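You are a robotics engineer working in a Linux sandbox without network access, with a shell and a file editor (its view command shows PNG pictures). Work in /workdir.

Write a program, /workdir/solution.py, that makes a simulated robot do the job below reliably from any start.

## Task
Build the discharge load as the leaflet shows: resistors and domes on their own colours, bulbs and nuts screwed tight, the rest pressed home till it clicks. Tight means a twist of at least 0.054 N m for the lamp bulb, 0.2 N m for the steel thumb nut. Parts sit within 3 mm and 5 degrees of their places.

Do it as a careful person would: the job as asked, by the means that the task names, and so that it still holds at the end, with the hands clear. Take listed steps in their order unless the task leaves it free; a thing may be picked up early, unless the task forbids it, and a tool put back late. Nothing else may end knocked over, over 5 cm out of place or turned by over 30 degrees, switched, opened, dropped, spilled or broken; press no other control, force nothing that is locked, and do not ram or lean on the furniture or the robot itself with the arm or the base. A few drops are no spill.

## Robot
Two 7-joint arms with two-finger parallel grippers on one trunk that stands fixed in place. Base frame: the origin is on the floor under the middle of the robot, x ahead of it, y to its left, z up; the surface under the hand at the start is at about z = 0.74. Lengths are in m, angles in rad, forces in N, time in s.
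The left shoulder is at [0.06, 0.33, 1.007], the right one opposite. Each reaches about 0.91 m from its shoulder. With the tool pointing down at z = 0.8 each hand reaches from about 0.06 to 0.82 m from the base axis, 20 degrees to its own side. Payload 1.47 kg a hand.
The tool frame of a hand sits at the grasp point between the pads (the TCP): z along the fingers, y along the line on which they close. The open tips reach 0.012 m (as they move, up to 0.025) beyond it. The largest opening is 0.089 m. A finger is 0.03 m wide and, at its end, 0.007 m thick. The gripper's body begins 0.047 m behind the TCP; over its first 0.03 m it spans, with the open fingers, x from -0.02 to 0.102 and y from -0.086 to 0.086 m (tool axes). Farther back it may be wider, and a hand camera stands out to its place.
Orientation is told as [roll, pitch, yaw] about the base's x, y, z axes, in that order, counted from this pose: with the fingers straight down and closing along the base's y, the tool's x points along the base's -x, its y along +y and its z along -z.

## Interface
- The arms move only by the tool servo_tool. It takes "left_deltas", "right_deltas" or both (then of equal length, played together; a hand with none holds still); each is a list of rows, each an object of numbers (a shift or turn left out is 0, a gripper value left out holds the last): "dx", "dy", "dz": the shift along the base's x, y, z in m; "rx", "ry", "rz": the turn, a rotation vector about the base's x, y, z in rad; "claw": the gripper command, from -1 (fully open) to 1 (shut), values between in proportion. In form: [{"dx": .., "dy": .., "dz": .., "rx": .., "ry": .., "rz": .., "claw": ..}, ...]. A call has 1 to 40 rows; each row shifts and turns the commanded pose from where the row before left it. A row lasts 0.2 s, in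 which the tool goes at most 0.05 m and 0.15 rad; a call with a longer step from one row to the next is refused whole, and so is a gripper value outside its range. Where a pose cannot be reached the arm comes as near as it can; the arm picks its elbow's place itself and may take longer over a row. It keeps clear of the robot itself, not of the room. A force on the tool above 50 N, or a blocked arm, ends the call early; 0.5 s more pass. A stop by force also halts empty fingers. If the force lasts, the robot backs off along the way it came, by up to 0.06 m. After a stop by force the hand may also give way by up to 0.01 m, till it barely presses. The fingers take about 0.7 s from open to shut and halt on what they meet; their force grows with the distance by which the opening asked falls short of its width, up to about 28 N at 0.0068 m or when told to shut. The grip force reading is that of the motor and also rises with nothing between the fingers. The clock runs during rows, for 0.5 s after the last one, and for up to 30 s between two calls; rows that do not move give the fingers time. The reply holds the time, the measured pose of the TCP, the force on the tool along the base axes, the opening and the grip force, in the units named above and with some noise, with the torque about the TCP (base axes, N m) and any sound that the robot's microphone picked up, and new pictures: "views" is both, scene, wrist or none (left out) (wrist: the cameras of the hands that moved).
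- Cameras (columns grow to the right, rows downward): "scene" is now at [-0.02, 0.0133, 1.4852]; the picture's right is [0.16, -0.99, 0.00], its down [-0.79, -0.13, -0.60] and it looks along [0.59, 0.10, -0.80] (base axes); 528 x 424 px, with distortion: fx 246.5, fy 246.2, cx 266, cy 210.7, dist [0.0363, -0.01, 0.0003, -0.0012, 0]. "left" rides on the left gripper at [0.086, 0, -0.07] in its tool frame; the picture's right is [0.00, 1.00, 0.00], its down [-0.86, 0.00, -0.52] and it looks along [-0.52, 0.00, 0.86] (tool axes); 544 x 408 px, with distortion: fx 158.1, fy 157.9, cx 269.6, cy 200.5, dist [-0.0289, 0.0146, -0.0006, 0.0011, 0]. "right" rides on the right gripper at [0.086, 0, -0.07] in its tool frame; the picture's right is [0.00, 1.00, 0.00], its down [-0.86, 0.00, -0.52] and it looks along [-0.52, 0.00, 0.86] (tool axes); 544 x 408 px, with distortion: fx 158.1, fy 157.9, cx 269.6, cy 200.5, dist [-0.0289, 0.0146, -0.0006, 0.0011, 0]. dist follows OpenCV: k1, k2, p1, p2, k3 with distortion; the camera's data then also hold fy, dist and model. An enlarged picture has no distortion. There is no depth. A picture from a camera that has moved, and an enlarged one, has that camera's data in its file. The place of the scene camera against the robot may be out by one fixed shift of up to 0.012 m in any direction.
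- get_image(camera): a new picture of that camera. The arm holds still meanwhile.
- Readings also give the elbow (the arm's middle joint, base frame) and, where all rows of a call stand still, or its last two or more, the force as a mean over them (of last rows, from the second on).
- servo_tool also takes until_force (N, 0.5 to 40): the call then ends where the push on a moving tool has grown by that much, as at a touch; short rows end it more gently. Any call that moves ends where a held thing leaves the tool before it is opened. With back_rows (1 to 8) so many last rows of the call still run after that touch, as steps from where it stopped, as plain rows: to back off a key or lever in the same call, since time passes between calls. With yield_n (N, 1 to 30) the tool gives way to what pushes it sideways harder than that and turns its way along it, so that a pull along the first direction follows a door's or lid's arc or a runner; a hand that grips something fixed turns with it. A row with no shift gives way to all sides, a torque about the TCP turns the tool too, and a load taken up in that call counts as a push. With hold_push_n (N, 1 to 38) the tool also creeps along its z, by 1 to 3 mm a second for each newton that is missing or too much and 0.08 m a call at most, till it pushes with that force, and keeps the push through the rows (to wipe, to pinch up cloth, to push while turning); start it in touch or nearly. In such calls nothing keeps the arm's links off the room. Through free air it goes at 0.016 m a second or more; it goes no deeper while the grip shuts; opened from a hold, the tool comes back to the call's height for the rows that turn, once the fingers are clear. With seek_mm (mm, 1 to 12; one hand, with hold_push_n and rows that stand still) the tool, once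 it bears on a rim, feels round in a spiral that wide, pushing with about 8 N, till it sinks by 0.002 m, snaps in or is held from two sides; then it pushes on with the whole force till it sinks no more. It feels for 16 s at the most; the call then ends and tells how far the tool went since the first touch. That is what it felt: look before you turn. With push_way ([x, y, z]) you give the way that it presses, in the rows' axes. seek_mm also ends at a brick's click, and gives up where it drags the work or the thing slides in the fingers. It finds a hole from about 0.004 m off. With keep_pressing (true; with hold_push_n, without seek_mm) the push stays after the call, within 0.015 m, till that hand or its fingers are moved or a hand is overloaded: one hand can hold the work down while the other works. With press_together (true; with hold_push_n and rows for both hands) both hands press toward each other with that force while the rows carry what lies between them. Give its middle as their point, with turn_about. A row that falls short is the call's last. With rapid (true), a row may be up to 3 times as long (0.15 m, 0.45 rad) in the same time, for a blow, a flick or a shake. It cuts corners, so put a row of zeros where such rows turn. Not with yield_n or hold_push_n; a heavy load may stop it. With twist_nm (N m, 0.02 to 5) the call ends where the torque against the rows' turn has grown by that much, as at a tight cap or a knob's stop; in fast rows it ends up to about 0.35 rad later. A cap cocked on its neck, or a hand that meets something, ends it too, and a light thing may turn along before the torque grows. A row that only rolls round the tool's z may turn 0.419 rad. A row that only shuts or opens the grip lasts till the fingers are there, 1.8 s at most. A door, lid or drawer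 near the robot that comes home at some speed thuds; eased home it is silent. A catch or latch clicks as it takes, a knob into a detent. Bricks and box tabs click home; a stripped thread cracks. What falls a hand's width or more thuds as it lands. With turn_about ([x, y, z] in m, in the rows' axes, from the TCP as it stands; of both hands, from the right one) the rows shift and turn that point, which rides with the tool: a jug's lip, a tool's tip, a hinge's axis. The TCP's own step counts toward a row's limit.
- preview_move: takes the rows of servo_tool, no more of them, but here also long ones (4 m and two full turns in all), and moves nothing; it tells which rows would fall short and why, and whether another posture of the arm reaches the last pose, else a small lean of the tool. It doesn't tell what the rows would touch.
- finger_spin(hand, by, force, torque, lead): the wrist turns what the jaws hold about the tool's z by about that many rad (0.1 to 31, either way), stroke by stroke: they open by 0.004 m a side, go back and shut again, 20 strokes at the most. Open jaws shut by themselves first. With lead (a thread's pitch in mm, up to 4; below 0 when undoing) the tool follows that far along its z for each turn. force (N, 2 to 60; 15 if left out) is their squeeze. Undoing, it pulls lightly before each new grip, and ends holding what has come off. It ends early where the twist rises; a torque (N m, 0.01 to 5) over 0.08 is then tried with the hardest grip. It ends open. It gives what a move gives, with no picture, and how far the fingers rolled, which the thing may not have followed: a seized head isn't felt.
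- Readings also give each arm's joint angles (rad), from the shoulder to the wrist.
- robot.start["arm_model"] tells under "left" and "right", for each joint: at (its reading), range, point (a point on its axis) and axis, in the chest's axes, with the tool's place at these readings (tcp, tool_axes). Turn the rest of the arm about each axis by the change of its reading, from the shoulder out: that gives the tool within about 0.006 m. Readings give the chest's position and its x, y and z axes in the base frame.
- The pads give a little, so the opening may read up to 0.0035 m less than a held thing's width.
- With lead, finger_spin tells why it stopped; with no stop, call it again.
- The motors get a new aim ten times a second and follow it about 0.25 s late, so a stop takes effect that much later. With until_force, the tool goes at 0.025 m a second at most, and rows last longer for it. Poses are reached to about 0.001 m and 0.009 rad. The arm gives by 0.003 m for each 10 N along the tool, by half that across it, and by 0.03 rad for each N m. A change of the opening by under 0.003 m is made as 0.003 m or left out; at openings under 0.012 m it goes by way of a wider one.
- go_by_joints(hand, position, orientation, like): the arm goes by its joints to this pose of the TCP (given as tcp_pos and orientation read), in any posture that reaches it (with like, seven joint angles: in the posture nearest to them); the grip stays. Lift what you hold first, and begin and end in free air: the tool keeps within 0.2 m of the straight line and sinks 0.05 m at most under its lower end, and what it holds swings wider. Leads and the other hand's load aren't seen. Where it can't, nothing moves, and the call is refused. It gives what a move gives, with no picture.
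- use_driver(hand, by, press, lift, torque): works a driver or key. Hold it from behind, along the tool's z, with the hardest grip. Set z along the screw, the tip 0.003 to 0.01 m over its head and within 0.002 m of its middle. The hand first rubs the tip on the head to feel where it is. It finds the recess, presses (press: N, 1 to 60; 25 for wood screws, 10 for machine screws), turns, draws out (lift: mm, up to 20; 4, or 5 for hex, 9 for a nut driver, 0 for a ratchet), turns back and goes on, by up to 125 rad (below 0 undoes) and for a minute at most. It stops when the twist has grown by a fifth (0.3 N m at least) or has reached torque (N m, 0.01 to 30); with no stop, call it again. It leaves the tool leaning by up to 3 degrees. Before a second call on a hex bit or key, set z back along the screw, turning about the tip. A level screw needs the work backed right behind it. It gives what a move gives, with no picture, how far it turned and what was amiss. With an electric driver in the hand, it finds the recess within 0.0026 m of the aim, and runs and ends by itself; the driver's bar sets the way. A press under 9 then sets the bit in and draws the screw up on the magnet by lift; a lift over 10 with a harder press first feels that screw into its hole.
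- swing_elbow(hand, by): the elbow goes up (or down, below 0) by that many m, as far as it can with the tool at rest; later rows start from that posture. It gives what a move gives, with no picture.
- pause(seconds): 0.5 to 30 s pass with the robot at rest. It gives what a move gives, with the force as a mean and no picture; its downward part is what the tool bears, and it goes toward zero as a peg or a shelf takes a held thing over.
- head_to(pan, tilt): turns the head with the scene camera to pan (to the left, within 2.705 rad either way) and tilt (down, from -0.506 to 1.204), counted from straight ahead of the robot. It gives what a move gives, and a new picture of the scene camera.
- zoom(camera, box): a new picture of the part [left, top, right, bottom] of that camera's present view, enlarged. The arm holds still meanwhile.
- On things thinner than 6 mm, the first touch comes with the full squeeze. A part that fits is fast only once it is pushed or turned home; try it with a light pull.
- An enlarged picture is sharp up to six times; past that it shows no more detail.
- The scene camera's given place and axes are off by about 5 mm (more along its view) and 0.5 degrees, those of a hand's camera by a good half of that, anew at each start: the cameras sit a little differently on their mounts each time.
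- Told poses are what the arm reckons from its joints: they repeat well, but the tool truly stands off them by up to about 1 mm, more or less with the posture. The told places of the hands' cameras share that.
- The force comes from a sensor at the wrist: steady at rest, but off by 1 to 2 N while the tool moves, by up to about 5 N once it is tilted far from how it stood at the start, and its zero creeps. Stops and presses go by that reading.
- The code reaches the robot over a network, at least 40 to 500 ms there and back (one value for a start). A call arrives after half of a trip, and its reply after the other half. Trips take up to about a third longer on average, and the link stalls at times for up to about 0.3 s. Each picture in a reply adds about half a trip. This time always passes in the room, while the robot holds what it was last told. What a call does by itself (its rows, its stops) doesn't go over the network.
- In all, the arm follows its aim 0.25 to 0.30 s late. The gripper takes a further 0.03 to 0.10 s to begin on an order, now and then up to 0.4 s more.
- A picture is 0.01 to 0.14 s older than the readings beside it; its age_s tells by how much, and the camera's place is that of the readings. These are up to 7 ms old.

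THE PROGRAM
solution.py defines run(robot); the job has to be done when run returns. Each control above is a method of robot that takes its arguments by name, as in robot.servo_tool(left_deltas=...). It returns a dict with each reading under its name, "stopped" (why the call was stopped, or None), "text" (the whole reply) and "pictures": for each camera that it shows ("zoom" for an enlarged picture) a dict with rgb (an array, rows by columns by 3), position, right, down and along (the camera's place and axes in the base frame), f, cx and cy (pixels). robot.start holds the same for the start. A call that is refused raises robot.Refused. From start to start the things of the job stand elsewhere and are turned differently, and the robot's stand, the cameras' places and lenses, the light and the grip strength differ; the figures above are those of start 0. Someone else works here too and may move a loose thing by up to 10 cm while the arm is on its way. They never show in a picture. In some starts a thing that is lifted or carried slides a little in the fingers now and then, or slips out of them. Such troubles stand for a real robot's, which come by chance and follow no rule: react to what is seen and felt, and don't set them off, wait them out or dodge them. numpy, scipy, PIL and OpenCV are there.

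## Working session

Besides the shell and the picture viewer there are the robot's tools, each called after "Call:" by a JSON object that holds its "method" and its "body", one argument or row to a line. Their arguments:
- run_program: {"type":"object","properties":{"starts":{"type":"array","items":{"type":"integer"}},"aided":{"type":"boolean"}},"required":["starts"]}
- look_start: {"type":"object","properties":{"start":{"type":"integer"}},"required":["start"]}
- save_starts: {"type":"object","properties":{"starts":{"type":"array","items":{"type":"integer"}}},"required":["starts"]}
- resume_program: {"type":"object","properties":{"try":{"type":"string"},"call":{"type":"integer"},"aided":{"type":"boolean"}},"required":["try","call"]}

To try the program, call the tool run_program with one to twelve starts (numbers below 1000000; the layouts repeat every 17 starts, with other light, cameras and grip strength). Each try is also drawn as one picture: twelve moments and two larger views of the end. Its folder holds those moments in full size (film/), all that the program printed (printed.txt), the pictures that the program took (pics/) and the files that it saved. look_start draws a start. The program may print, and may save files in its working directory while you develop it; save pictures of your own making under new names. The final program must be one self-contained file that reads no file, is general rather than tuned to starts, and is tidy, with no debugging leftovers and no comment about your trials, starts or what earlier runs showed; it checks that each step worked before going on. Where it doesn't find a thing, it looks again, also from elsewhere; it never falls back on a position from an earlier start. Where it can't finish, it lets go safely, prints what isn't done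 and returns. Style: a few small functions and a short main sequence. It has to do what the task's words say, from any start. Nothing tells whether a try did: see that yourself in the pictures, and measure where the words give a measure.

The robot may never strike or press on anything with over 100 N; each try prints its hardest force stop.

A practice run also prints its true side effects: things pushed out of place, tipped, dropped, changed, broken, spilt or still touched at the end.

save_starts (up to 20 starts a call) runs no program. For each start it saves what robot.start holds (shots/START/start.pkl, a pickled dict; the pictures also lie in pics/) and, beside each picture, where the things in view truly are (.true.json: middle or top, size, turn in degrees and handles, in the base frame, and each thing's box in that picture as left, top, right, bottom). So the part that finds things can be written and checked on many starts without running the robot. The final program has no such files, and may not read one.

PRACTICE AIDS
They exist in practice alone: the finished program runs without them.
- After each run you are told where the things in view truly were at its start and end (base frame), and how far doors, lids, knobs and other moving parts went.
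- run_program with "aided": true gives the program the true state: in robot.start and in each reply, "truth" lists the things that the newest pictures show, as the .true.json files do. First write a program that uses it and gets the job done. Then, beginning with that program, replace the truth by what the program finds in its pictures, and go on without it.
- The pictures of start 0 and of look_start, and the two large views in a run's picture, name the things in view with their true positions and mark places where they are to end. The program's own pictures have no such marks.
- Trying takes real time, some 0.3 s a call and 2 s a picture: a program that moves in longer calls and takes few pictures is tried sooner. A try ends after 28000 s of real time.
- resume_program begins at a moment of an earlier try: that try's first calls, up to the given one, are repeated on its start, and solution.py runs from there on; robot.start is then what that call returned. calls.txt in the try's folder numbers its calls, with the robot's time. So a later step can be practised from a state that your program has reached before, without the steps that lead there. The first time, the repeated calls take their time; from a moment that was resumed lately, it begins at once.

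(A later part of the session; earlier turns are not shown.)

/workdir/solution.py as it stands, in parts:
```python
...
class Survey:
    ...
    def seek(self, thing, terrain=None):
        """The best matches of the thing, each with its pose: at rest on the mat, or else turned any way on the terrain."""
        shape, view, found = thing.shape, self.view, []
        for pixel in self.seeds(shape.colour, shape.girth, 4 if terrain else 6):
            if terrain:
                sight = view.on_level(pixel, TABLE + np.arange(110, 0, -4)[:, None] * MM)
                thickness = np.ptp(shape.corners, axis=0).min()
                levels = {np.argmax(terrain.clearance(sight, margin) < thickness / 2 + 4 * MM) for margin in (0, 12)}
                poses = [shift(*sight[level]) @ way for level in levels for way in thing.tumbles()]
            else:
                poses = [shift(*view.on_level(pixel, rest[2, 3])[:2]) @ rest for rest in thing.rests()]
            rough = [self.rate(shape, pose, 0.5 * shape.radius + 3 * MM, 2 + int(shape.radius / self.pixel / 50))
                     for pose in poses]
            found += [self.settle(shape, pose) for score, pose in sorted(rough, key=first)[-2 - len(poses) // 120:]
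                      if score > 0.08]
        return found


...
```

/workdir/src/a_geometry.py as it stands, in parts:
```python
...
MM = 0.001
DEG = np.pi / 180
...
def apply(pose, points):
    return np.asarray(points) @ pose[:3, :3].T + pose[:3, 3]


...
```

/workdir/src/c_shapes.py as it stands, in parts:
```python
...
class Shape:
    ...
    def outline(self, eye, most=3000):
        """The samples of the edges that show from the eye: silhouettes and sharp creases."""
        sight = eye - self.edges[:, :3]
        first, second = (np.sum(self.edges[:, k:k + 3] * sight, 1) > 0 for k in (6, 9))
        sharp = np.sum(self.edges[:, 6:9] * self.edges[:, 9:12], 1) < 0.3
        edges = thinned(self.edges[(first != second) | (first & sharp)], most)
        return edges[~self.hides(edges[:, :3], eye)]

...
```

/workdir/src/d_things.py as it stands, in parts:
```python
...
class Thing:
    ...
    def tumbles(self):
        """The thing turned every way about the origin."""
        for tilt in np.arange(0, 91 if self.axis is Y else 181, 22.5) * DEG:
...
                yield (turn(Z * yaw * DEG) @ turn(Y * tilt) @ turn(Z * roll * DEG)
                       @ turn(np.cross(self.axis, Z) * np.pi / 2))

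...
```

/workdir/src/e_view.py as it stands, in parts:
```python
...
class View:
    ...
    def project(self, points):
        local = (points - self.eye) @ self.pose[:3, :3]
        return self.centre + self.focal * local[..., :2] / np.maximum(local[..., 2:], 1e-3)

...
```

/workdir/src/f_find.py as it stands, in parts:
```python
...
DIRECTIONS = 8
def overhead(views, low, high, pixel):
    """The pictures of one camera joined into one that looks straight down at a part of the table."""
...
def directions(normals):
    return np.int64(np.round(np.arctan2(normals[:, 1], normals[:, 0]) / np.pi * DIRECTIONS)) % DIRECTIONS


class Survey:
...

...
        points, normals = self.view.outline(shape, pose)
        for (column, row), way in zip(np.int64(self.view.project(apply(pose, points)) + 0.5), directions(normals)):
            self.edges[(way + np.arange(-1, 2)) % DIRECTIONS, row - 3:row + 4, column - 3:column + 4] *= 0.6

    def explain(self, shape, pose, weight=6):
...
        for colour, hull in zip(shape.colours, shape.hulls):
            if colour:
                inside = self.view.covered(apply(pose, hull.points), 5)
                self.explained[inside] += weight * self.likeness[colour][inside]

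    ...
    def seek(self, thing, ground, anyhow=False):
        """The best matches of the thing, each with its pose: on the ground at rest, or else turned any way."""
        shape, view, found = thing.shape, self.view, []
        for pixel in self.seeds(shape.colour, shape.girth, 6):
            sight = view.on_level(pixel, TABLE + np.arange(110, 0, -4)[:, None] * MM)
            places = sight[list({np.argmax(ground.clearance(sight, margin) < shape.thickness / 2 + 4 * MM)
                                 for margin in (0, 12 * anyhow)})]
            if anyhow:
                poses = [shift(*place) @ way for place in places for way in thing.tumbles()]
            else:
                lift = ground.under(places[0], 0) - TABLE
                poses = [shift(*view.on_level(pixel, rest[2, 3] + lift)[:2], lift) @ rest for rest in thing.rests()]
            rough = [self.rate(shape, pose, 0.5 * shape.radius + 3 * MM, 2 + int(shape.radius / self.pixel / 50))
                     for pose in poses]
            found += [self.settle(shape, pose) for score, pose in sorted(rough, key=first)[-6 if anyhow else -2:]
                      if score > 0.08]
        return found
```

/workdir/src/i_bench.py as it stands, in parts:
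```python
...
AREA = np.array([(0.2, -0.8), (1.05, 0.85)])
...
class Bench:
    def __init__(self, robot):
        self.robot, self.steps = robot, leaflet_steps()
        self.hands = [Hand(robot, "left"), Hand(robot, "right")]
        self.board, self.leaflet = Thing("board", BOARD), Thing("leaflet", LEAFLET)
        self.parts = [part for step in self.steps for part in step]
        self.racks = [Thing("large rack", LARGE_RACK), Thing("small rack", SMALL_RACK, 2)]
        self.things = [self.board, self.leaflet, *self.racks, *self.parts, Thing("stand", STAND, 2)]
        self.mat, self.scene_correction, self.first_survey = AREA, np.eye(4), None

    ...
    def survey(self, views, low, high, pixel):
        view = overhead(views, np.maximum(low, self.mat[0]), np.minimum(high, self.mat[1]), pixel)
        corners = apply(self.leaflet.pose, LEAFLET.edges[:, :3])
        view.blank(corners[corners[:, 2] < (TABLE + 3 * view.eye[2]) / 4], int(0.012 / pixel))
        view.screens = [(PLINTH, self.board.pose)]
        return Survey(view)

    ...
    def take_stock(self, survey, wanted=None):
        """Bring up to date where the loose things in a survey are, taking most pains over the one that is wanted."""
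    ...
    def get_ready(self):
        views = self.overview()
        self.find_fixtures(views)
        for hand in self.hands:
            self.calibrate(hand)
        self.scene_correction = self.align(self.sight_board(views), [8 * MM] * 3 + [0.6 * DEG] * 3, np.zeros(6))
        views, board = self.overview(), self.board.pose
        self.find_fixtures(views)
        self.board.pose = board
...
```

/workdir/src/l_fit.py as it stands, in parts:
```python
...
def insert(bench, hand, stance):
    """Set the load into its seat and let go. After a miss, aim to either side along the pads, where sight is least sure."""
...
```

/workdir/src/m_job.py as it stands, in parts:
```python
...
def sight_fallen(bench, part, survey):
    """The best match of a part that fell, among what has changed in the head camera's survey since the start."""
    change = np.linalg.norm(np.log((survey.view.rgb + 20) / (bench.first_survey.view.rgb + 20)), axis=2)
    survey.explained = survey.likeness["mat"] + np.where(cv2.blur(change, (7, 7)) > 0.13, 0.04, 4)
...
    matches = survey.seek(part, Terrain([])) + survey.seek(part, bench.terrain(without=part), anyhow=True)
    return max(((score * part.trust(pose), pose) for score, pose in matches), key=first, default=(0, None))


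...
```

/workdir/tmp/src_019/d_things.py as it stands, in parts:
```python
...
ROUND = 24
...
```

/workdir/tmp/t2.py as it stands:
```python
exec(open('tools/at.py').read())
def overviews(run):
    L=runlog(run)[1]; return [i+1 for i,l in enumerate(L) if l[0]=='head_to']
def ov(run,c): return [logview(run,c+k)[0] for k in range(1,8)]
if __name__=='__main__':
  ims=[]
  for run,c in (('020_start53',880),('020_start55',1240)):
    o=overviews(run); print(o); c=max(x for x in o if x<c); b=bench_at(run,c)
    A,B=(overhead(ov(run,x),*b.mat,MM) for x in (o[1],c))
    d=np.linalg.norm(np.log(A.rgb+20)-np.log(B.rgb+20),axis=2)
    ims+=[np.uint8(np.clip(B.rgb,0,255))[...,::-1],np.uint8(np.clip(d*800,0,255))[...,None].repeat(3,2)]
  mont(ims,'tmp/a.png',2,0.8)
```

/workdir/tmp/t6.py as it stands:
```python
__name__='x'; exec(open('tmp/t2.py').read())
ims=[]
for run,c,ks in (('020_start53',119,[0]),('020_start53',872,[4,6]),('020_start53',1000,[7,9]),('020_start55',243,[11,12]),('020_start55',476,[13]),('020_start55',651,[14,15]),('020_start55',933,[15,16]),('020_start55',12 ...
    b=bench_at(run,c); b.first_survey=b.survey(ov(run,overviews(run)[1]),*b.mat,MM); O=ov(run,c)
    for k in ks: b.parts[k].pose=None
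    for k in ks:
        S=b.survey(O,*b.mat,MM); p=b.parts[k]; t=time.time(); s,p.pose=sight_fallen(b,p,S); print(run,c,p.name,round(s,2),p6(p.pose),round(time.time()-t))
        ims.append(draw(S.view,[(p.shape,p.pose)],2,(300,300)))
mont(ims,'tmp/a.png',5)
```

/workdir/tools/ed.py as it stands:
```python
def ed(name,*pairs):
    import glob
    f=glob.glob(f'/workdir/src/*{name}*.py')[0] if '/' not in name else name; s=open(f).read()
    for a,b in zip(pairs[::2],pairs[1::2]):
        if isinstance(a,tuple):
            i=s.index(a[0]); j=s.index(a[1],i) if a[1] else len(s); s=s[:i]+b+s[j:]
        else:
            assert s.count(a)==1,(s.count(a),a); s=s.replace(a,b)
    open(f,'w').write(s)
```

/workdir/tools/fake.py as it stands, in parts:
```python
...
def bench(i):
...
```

View /workdir/tmp/a.png

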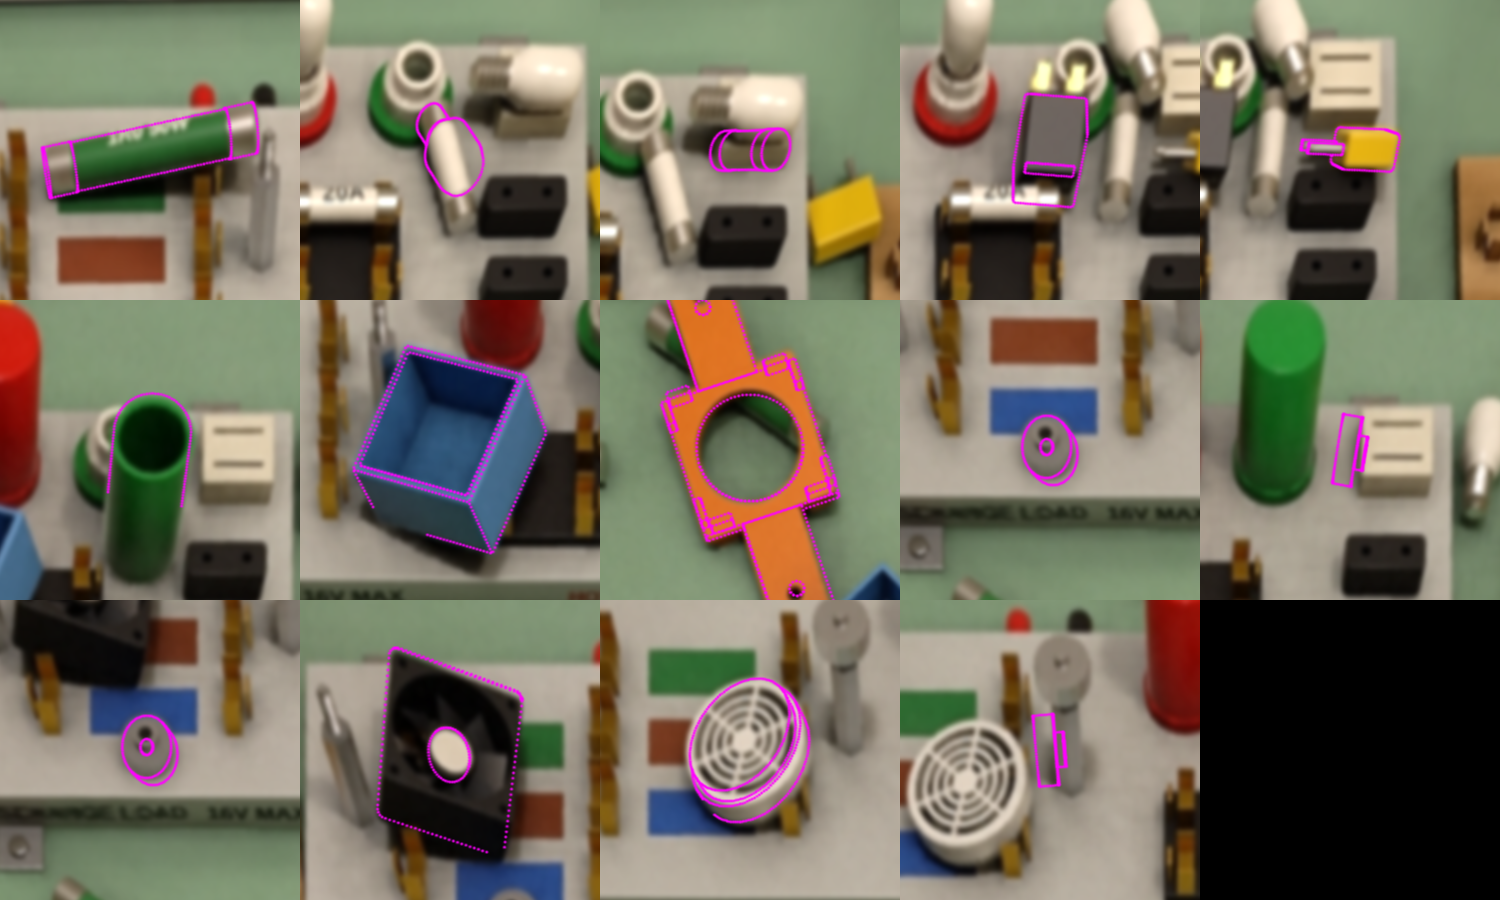

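```bash
cd /workdir && python - <<'E'
import sys; sys.path.insert(0,'tools')
from ed import ed
ed('f_find',
('    def explain','        for colour, hull'),
'''    def wipe(self, shape, pose):
        """Discount the edges that this thing accounts for."""
        points, normals = self.view.outline(shape, pose)
        for (column, row), way in zip(np.int64(self.view.project(apply(pose, points)) + 0.5), directions(normals)):
            self.edges[(way + np.arange(-1, 2)) % DIRECTIONS, row - 3:row + 4, column - 3:column + 4] *= 0.6

    def explain(self, shape, pose, weight=6):
        """Discount the colours that this thing accounts for."""
''','[-2 - len(poses) // 120:]','[-6 if anyhow else -2:]')
ed('d_things',('        for tilt in np.arange(0, 91','                yield (turn'),
'''        for tilt in np.arange(0, 91 if self.axis is Y else 181, 22.5) * DEG:
            yaws = np.linspace(0, 360, int(1 + (36 if self.fold == ROUND else 18) * np.sin(tilt)), endpoint=False)
            for yaw, roll in itertools.product(yaws, np.arange(0, 360 / self.fold, 22.5)):
''')
ed('i_bench','''        survey = self.survey(views, *self.mat, MM)
        self.first_sight = survey.view.rgb
        self.take_stock(survey)
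''','''        self.first_survey = self.survey(views, *self.mat, MM)
        self.take_stock(self.first_survey)
''','self.first_sight = AREA','self.first_survey = AREA')
ed('m_job','bench.first_sight + 20','bench.first_survey.view.rgb + 20',
'''    for thing in bench.things:
        if thing.pose is not None and thing not in (part, bench.board):
            survey.explain(thing.shape, thing.pose)
''','''    survey.edges *= 1 - 0.7 * bench.first_survey.edges
    for other in bench.parts:
        if other.pose is not None and other is not part:
            survey.explain(other.shape, other.pose)
            survey.wipe(other.shape, other.pose)
''')
ed('/workdir/tmp/t6.py',"b.first_sight=overhead(ov(run,overviews(run)[1]),*b.mat,MM).rgb; S=b.survey(ov(run,c),*b.mat,MM)","b.first_survey=b.survey(ov(run,overviews(run)[1]),*b.mat,MM); O=ov(run,c)",
"p=b.parts[k]; t=","S=b.survey(O,*b.mat,MM); p=b.parts[k]; t=")
E
(OMP_NUM_THREADS=1 python tmp/det.py > tmp/d1.txt 2>&1 & OMP_NUM_THREADS=1 python tmp/t6.py; wait); cat tmp/d1.txt | cut -d']' -f3 | tr '\n' '|'
```

```text
020_start53 119 green resistor 0.44 [643.43   4.48 774.    -5.73  89.87   5.73] 2
020_start53 872 bulb 0.52 [ 605.82 -172.98  782.     40.53  152.77   -8.06] 3
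020_start53 872 fuse 0.27 [ 593.14 -185.06  790.     85.69   33.75  -36.72] 2
020_start53 1000 relay 0.36 [ 594.53 -142.55  802.    -97.86    3.92  146.46] 14
020_start53 1000 link plug 0.44 [ 600.6  -214.9   790.     81.39  -41.24   28.39] 1
020_start55 243 green dome 0.68 [635.47 -73.99 769.02   0.     0.     0.  ] 4
020_start55 243 fuse cover 0.55 [573.77  20.62 782.   156.06 -39.29   6.31] 10
020_start55 476 fan bridge 0.42 [416.72 116.48 762.     0.     0.   108.5 ] 6
020_start55 651 thumb nut 0.63 [543.39 120.   770.   -34.73   0.61 174.62] 3
020_start55 651 thumb nut 0.4 [585.66 324.15 746.52   0.     0.     2.  ] 3
020_start55 933 thumb nut 0.64 [543.39 120.   770.   -34.73   0.61 174.62] 2
020_start55 933 fan 0.56 [618.72 148.09 778.    44.75 -25.66 -98.57] 7
020_start55 1234 fan guard 0.61 [585.11  99.29 774.   -16.84  88.85  16.84] 5
020_start55 1234 thumb nut 0.36 [549.73  96.97 770.   161.69  10.72 -75.67] 3
 relay:0.41 stand:NONE| fuse:0.43 stand:NONE| green resistor:0.40 stand:0.20| fuse:0.41 fuse:0.32 stand:NONE| stand:NONE| brown resistor:0.25(!!238) stand:NONE| stand:NONE| fuse:0.32 stand:NONE| stand:NONE| fuse:0.43 stand:NONE| green resistor:0.34 stand:NONE| stand:NONE| stand:NONE| fuse:0.40 relay:0.33 stand:NONE| stand:NONE| stand:NONE| link plug:0.34 stand:0.21|
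```

View /workdir/tmp/a.png

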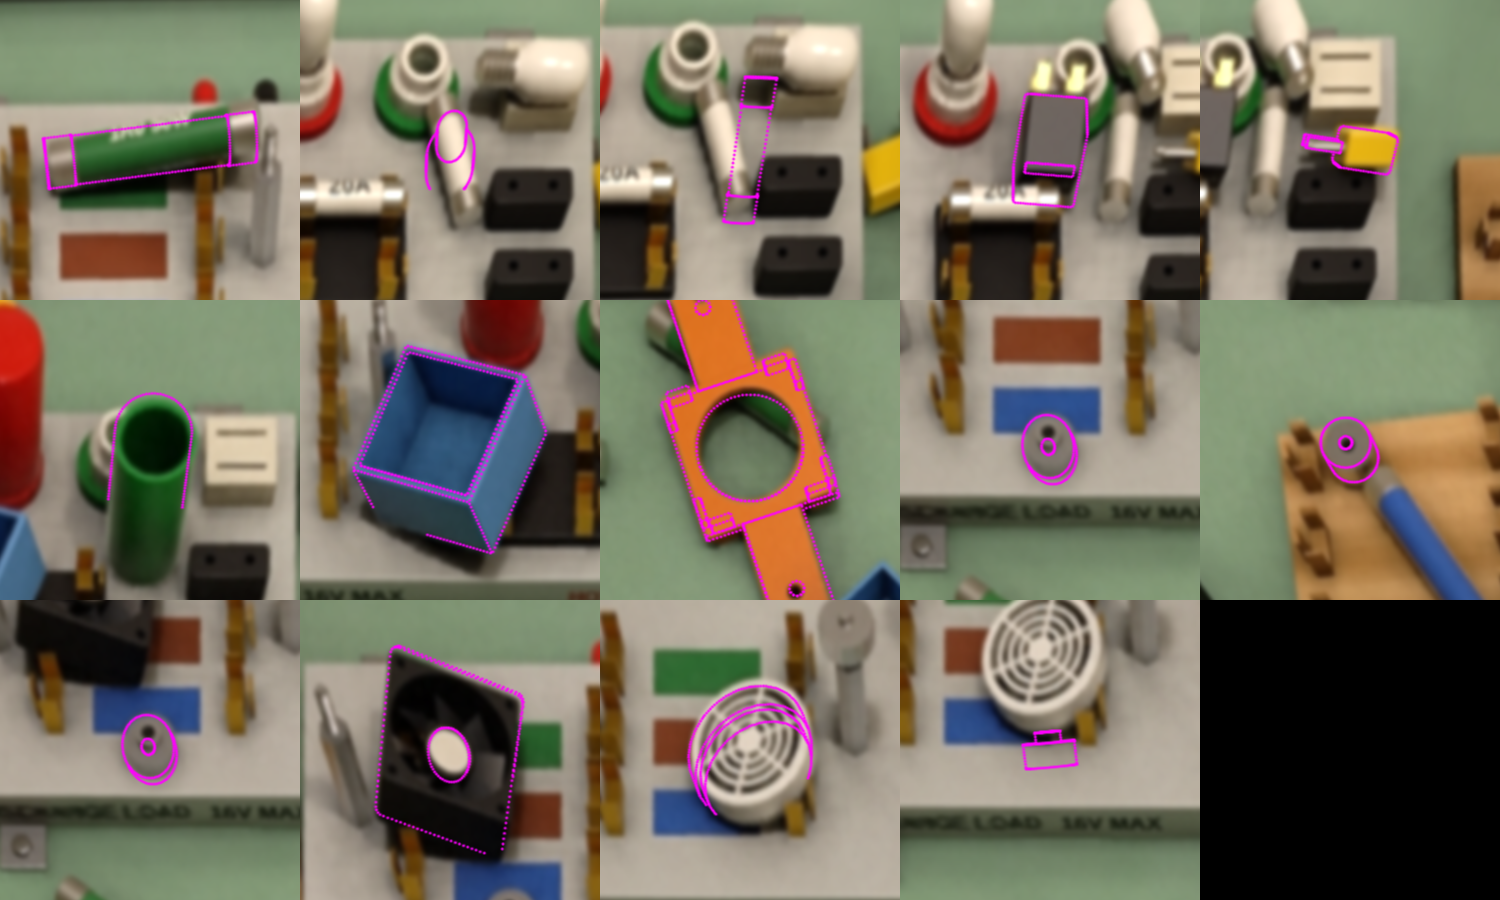

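```bash
cd /workdir && wc -l src/* && cat exp/dev.py exp/full.py tools/mk.sh
```

```text
   68 src/a_geometry.py
   59 src/b_arm.py
  124 src/c_shapes.py
   38 src/d_hand.py
   91 src/d_kit.py
  119 src/d_things.py
  164 src/e_view.py
  133 src/f_find.py
   35 src/g_terrain.py
   96 src/h_hand.py
  237 src/i_bench.py
  163 src/j_grasp.py
  121 src/k_pick.py
  229 src/l_fit.py
   80 src/m_job.py
 1757 total


import pickle, time, traceback, base64, zlib, os
LOG = []
def p6(T): return np.r_[T[:3,3]*1000,Rotation.from_matrix(T[:3,:3]).as_rotvec()/DEG].round(1)
def note(*a):
    with open('notes.txt', 'a') as f: print(f'[{len(LOG)}]', *[round(float(x),4) if isinstance(x,float) else x for x in a], file=f)
def show(views, items, k=1):
    ims=[]
    for view in views:
        im=np.ascontiguousarray(np.clip(view.rgb*(0.6+0.4*view.open[...,None]),0,255).astype(np.uint8)[...,::-1])
        for shape,pose in items:
            p,n=view.outline(shape,pose)
            for a in view.project(apply(pose,p)): cv2.circle(im,(int(a[0]*16),int(a[1]*16)),8,(255,0,255),-1,cv2.LINE_AA,4)
        ims.append(im)
    cv2.imwrite(f'v{len(LOG):04d}.jpg',np.hstack(ims),[1,92])
def desc(p):
    if p.hand is None: return 'NONE'
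    f=lambda T:f'{angle(T[:3,2],-Z)/DEG*np.sign(T[2,0]+1e-6):.0f}'
    return f'{p.kind} {p.cost:.1f} {p.hand.name[0]} w{p.pinch.width*1000:.0f}+{p.pinch.gap*1000} tilt {f(p.start.tool)}/{f(p.end.tool)} skew {p.start.tool[2,1]:.2f} hold {p6(inverse(p.start.tool)@p.start.part)[:3].round()}'+(f' stroke {p6(p.end.tool)[:3]-p6(p.start.tool)[:3]}' if p.kind=='push' else '')
def where(tag, hand, target, r):
    note(tag, p6(shift(*-target[:3,3]) @ hand.pose @ hand.hold @ inverse(target) @ shift(*target[:3,3])), hand.force, hand.torque, hand.width, '|', *[f'{k[-12:]}={v}' for k,v in r.items() if k not in hand.robot.start and k!='pictures' and 'allow' not in k and 'mean' not in k and 'so far' not in k and 'stopped' not in k])
def save(b):
    st=dict(mat=b.mat,sc=b.scene_correction,things=[{k:v for k,v in t.__dict__.items() if k in ('pose','fixed','found','placed','clicked')} for t in b.things],hands=[(h.mount,h.correction,h.lens,h.load and b.things.index(h.load),h.hold,h.lift[2]) for h in b.hands])
    pickle.dump(st,open(f'state{len(LOG):04d}.pkl','wb'))
def restore(b,st):
    b.mat=st['mat']; b.scene_correction=st['sc']
    for t,d in zip(b.things,st['things']): t.__dict__.update(d)
    for h,(h.mount,h.correction,h.lens,l,h.hold,lift) in zip(b.hands,st['hands']): h.load=l and b.things[l]; h.set_lift(lift)
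_ready=Bench.get_ready
def _get_ready(b):
    if STATE:
        restore(b,pickle.loads(zlib.decompress(base64.b64decode(STATE))))
        for h in b.hands: h.note(b.robot.start)
    else: _ready(b)
    note('lost', [t.name for t in b.things if t.pose is None]); hook(b)
Bench.get_ready=_get_ready
def hook(b): pass
main=run
np.set_printoptions(precision=4, suppress=True, linewidth=200)
class Logged:
    def __init__(self, robot):
        self.r = robot; self.start = robot.start; self.Refused = robot.Refused
    def __getattr__(self, name):
        def call(**kw):
            t = time.time()
            try: r = getattr(self.r, name)(**kw)
            except self.Refused as e:
                LOG.append((name, kw, {}, time.time() - t)); note('REFUSED', name, str(e)[:300]); raise
            s = {k: v for k, v in r.items() if k != 'pictures'}
            s['pictures'] = {c: {k: v for k, v in p.items() if k != 'rgb'} for c, p in r.get('pictures', {}).items()}
            LOG.append((name, kw, s, time.time() - t))
            if r.get('stopped') and 'as much as was asked' not in r['stopped']: note('stopped:', name, r['stopped'][:200])
            if r.get('heard'): note('heard:', name, r['heard'])
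            for k in r:
                if 'out of reach' in k: note('SHORT', k, str(r[k])[:100])
            return r
        return call
def run(robot):
    t = time.time()
    try: main(Logged(robot))
    except Exception: note(traceback.format_exc()); print(traceback.format_exc()[-600:])
    finally:
        note('real time', time.time() - t, 'in calls', sum(l[3] for l in LOG))
        pickle.dump((robot.start, LOG), open('log.pkl', 'wb'))
def tr(pose):
    for l in LOG[::-1]:
        t=l[2].get('truth')
        if t:
            t=t['things'] if isinstance(t,dict) else t
            t=[x for x in t if 'centre' in x]
            x=min(t,key=lambda x:np.linalg.norm(x['centre']-pose[:3,3]))
            return f"TRUE {x['name'][-6:]} d={((x['centre']-pose[:3,3])*1000).round(1)} tilt {x.get('tilt')} yaw {x.get('yaw')} own {angle(pose[:3,2],Z)/DEG:.0f}"
        if l[0]=='zoom': return ''
#!/bin/bash
# tools/mk.sh exp/file.py [state.pkl]
cd /workdir; cat src/*.py exp/dev.py $1 > solution.py
if [ -n "$2" ]; then python -c "
import base64,zlib,sys
print('STATE =',base64.b64encode(zlib.compress(open('$2','rb').read())))" >> solution.py; else echo "STATE = None" >> solution.py; fi
python -c "import ast;ast.parse(open('solution.py').read())"
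```

```bash
cd /workdir && cat src/a_geometry.py src/b_arm.py src/c_shapes.py src/d_hand.py
```

```text
import collections
import functools
import itertools

import cv2
import numpy as np
from scipy.optimize import least_squares
from scipy.spatial import ConvexHull
from scipy.spatial.transform import Rotation

MM = 0.001
DEG = np.pi / 180
TABLE = 0.74
X, Y, Z = np.eye(3)
DOWN = np.diag([-1.0, 1.0, -1.0, 1.0])


# ---------------------------------------------------------------- poses (4 x 4 matrices)

def shift(x=0.0, y=0.0, z=0.0):
    pose = np.eye(4)
    pose[:3, 3] = x, y, z
    return pose


def turn(vector):
    pose = np.eye(4)
    pose[:3, :3] = cv2.Rodrigues(np.asarray(vector, float))[0]
    return pose


def inverse(pose):
    return np.linalg.inv(pose)


def apply(pose, points):
    return np.asarray(points) @ pose[:3, :3].T + pose[:3, 3]


def unit(vectors):
    return vectors / (np.linalg.norm(vectors, axis=-1, keepdims=True) + 1e-12)


def turn_between(first, second):
    return Rotation.from_matrix(second[:3, :3] @ first[:3, :3].T).as_rotvec()


def angle(first, second):
    return np.arccos(np.clip(unit(first) @ unit(second), -1, 1))


def apart(first, second, lever=0.01):
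    """How far two poses are from each other, with their turn counted at about this lever."""
    return np.linalg.norm((first - second) * (lever, lever, lever, 1))


def swung(pose, yaw):
    """The pose turned about the upright through its own place."""
    return nudged(pose, (0, 0, 0, 0, 0, yaw))


def nudged(pose, values):
    """The pose shifted by the first three values and turned in its place by the next three."""
    return shift(*(pose[:3, 3] + values[:3])) @ turn(values[3:6]) @ shift(*-pose[:3, 3]) @ pose


def first(pair):
    return pair[0]


# ---------------------------------------------------------------- arm kinematics

class Arm:
    """Joint angles for poses, and where the links are. The link sizes come from the robot's own arm model."""

    def __init__(self, model, chest):
        self.axes, self.points = unit(np.array(model["axis"])), np.array(model["point"]) + chest
        self.tool = shift(*(model["tcp"] + chest))
        self.tool[:3, :3] = Rotation.from_matrix(np.transpose(model["tool_axes"])).as_matrix()
        self.limits = np.array(model["range"])
        upright = self.frames(-np.array([model["at"]]))[0]
        self.axes = np.round([frame[:3, :3] @ axis for frame, axis in zip(upright, self.axes)])
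        self.points = np.array([apply(frame, point) for frame, point in zip(upright, self.points)])
        self.tool = upright[6] @ self.tool
        self.shoulder = self.points[1]

    def frames(self, postures):
        """How each link has moved from the posture with all joints at zero."""
        moved, frames = np.eye(4), []
        for axis, point, angles in zip(self.axes, self.points, np.transpose(postures)):
            joint = np.tile(np.eye(4), (len(angles), 1, 1))
            joint[:, :3, :3] = Rotation.from_rotvec(np.outer(angles, axis)).as_matrix()
            joint[:, :3, 3] = point - joint[:, :3, :3] @ point
            moved = moved @ joint
            frames.append(moved)
        return np.stack(frames, 1)

    def postures(self, pose, margin=0.06):
        """The postures that reach a pose, found in closed form for a sweep of the last joint."""
        last = np.arange(self.limits[6, 0] + margin, self.limits[6, 1] - margin, 0.03)
        hand = pose @ inverse(self.tool) @ self.frames(np.outer(-last, np.eye(7)[6]))[:, 6]
        reach = hand[:, :3, :3] @ self.points[5] + hand[:, :3, 3] - self.shoulder
        upper, lower = self.points[3] - self.shoulder, self.points[5] - self.points[3]
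        with np.errstate(invalid="ignore"):
            bend = np.arccos((np.sum(reach ** 2, 1) - upper @ upper - lower @ lower)
                             / (2 * np.linalg.norm(upper) * np.linalg.norm(lower)))
            elbow = bend + np.arctan2(upper[0], upper[2]) - np.arctan2(lower[0], lower[2])
            slope = np.arctan2(upper[0] + lower[0] * np.cos(elbow) + lower[2] * np.sin(elbow),
                               upper[2] - lower[0] * np.sin(elbow) + lower[2] * np.cos(elbow))
            line, pitch_axis, lean = unit(reach), hand[:, :3, 1], (elbow - slope)[:, None]
            along = np.sum(line * pitch_axis, 1, keepdims=True)
            across = unit(pitch_axis - along * line)
            share = -along / np.sqrt(1 - along ** 2) / np.tan(lean)
            rest = np.sqrt(1 - share ** 2) * np.cross(across, line)
        found = []
        for inward in (share * across + rest, share * across - rest):
            hinge = np.cross(line, inward)
            forearm = line * np.cos(lean) + inward * np.sin(lean)
            upper_arm = line * np.cos(slope)[:, None] - inward * np.sin(slope)[:, None]
            for side in (1, -1):
                swivel = side * unit(np.cross(Z, upper_arm))
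                chain = [Y, Z, swivel, upper_arm, hinge, forearm, pitch_axis, hand[:, :3, 2]]
                angles = [np.arctan2(np.sum(np.cross(a, b) * axis, 1), np.sum(a * b, 1))
                          for a, axis, b in zip(chain, chain[1:], chain[2:])]
                found.append(np.column_stack([np.transpose(angles) * self.axes[:6].sum(1), last]))
        found = np.concatenate(found)
        return found[np.all((found >= self.limits[:, 0] + margin) & (found <= self.limits[:, 1] - margin), 1)]


# ---------------------------------------------------------------- shapes made of convex solids

def box(colour, size, heights, at=(0, 0), corner=0.0):
    """An upright box; sizes in mm."""
    sweep = np.linspace(0, np.pi / 2, 5 if corner else 1)
    arc = np.array(size) / 2 - corner + corner * np.column_stack([np.cos(sweep), np.sin(sweep)])
    return colour, np.array([(at[0] + sx * x, at[1] + sy * y, z)
                             for x, y in arc for sx in (-1, 1) for sy in (-1, 1) for z in heights])


def bevelled(colour, size, heights, bevel):
    """An upright box with all its edges taken off."""
    (length, width), (low, high) = size, heights
    return colour, np.vstack([box(colour, (length - 2 * x, width - 2 * y), (low + z, high - z))[1]
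                              for x, y, z in bevel * (1 - np.eye(3))])


def lathe(colour, profile, at=(0, 0), sides=28):
    """An upright round solid from (radius, height) pairs in mm."""
    sweep = np.arange(sides) * 2 * np.pi / sides
    return colour, np.array([(at[0] + r * np.cos(a), at[1] + r * np.sin(a), z) for r, z in profile for a in sweep])


def rod(colour, radius, heights, at=(0, 0), sides=28):
    return lathe(colour, [(radius, z) for z in heights], at, sides)


def along_y(solid):
    return solid[0], solid[1][:, [0, 2, 1]]


def flat(height):
    """The heights of a mark or a hole drawn on a face."""
    return height - 0.02, height + 0.02


def thinned(rows, most):
    return rows[np.linspace(0, len(rows) - 1, most).astype(int)] if len(rows) > most else rows


class Shape:
    """Coloured convex solids, with points sampled on their faces and edges. A later solid covers an earlier one.

    What lies less than `relief` mm under a face still shows.
    """

    def __init__(self, solids, step=1.5, relief=0.1):
        self.relief = np.float32(relief * MM)
        self.colours = [colour for colour, _ in solids]
        self.hulls = [ConvexHull(points * MM) for _, points in solids]
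        planes = [np.unique(hull.equations.round(7), axis=0) for hull in self.hulls]
        self.planes = np.concatenate(planes).astype(np.float32)
        self.firsts = np.cumsum([0] + [len(p) for p in planes[:-1]])
        self.corners = np.concatenate([hull.points for hull in self.hulls])
        self.radius = np.linalg.norm(self.corners, axis=1).max()
        self.edges = self.exposed([self.edge_samples(hull, step * MM) for hull in self.hulls])
        self.faces = self.exposed([self.face_samples(hull, 1.5 * step * MM) for hull in self.hulls], covered=True)
        self.colour = self.colours[0]
        self.thickness, self.girth, _ = np.sort(np.ptp(self.corners, axis=0))
        self.mean_section = ConvexHull(self.corners).area / 4

    @staticmethod
    def edge_samples(hull, step):
        """Rows of point, direction and the normals of the two faces that meet there."""
        rows = []
        for face, (corners, others) in enumerate(zip(hull.simplices, hull.neighbors)):
            for k, other in enumerate(others):
                first, second = hull.equations[[face, other], :3]
                a, b = hull.points[np.delete(corners, k)]
                length = np.linalg.norm(b - a)
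                if other > face and first @ second < 0.9999 and length > 0.3 * MM:
                    count = int(np.ceil(length / step))
                    rows += [[*(a + (b - a) * (i + 0.5) / count), *(b - a) / length, *first, *second]
                             for i in range(count)]
        return np.array(rows)

    @staticmethod
    def face_samples(hull, step):
        """Rows of point and normal, evenly spread."""
        a, b, c = hull.points[hull.simplices].transpose(1, 0, 2)
        areas = np.cumsum(np.linalg.norm(np.cross(b - a, c - a), axis=1)) / 2
        face = np.searchsorted(areas, np.arange(0, areas[-1], step ** 2))
        u, v = np.sort(np.outer(np.arange(len(face)) + 1, [0.75488, 0.56984]) % 1).T[..., None]
        return np.hstack([a[face] * u + b[face] * (v - u) + c[face] * (1 - v), hull.equations[face, :3]])

    def exposed(self, samples, covered=False):
        """The samples that lie inside no other solid, each with the number of its solid in the last column."""
        kept = []
        for number, rows in enumerate(samples):
            depth = self.distances(rows[:, :3])
            hidden = (depth < -self.relief).any(1) | (covered & (depth[:, number + 1:] < 0.05 * MM).any(1))
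            kept.append(np.column_stack([rows, np.full(len(rows), number)])[~hidden])
        return np.concatenate(kept)

    def distances(self, points):
        """How far each point is outside each solid, at least; below zero inside."""
        beyond = np.float32(points) @ self.planes[:, :3].T + self.planes[:, 3]
        return np.maximum.reduceat(beyond, self.firsts, axis=1)

    def hides(self, points, eye):
        """Which points the shape hides from the eye."""
        beyond = np.float32(points) @ self.planes[:, :3].T + (self.planes[:, 3] + self.relief)
        rate = np.float32(eye - points) @ self.planes[:, :3].T
        with np.errstate(divide="ignore", invalid="ignore"):
            crossing = -beyond / rate
        enters = np.maximum.reduceat(np.where(rate < 0, crossing, 0), self.firsts, axis=1)
        leaves = np.minimum.reduceat(np.where(rate >= 0, crossing, 1), self.firsts, axis=1)
        return (enters < leaves).any(1)

    def outline(self, eye, most=3000):
        """The samples of the edges that show from the eye: silhouettes and sharp creases."""
        sight = eye - self.edges[:, :3]
        first, second = (np.sum(self.edges[:, k:k + 3] * sight, 1) > 0 for k in (6, 9))
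        sharp = np.sum(self.edges[:, 6:9] * self.edges[:, 9:12], 1) < 0.3
        edges = thinned(self.edges[(first != second) | (first & sharp)], most)
        return edges[~self.hides(edges[:, :3], eye)]

    def surface(self, eye, most):
        """The samples of the faces that show from the eye, thinned out where they are seen at a slant."""
        facing = np.sum(self.faces[:, 3:6] * unit(eye - self.faces[:, :3]), 1)
        faces = thinned(self.faces[facing > 0.1 + 0.9 * (np.arange(len(facing)) * 0.618 % 1)], most)
        return faces[~self.hides(faces[:, :3], eye)]


# ---------------------------------------------------------------- the hand's shape, in mm along the tool's axes

WIDEST = 0.089


def tip_reach(width):
    """How far the finger tips are beyond the TCP; the fingers swing on links 55 mm long."""
    return np.sqrt(0.055 ** 2 - (width / 2 - 0.009) ** 2) - 0.030


def slab(*sections):
    """A solid through rectangles, each given as (x from, x to, y from, y to, z)."""
    return "black", np.array([(x, y, z) for *xs, y0, y1, z in sections for x in xs for y in (y0, y1)], float)


def finger_solids(width, side):
    y, z = side * width / MM / 2, tip_reach(width) / MM
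    return [slab((-15, 15, y, y + side * 7, z), (-15, 15, y, y + side * 7, z - 40)),
            slab((-15, 15, y + side * 5, y + side * 12, z - 12), (-15, 15, y + side * 5, y + side * 12, z - 40)),
            slab((-15, 15, y + side * 5, y + side * 17, z - 41), (-15, 15, side * 13, side * 27, -72)),
            slab((-8, 8, y + side * 8, y + side * 14, z - 38), (-8, 8, y + side * 14, y + side * 33, z - 57),
                 (-8, 8, side * 30, y + side * 44, z - 73), (-8, 8, side * 30, side * 50, -95))]


def hand_solids(width):
    return [*finger_solids(width, -1), *finger_solids(width, 1),
            slab((-20, 20, -46, 46, -47), (-32, 32, -52, 52, -95), (-38, 38, -44, 44, -150)),
            slab((-60, -30, -17, 17, -88), (-60, -30, -17, 17, -126)),
            slab((30, 42, -6, 6, -130), (84, 96, -6, 6, -86)),
            slab((95, 99, -14, 14, -63), (74, 112, -14, 14, -77), (74, 112, -14, 14, -88), (86, 90, -14, 14, -102)),
            rod("white", 40, (-185, -150), sides=12)]


@functools.cache
def hand_shape(millimetres):
    return Shape(hand_solids(millimetres * MM), step=4)
```

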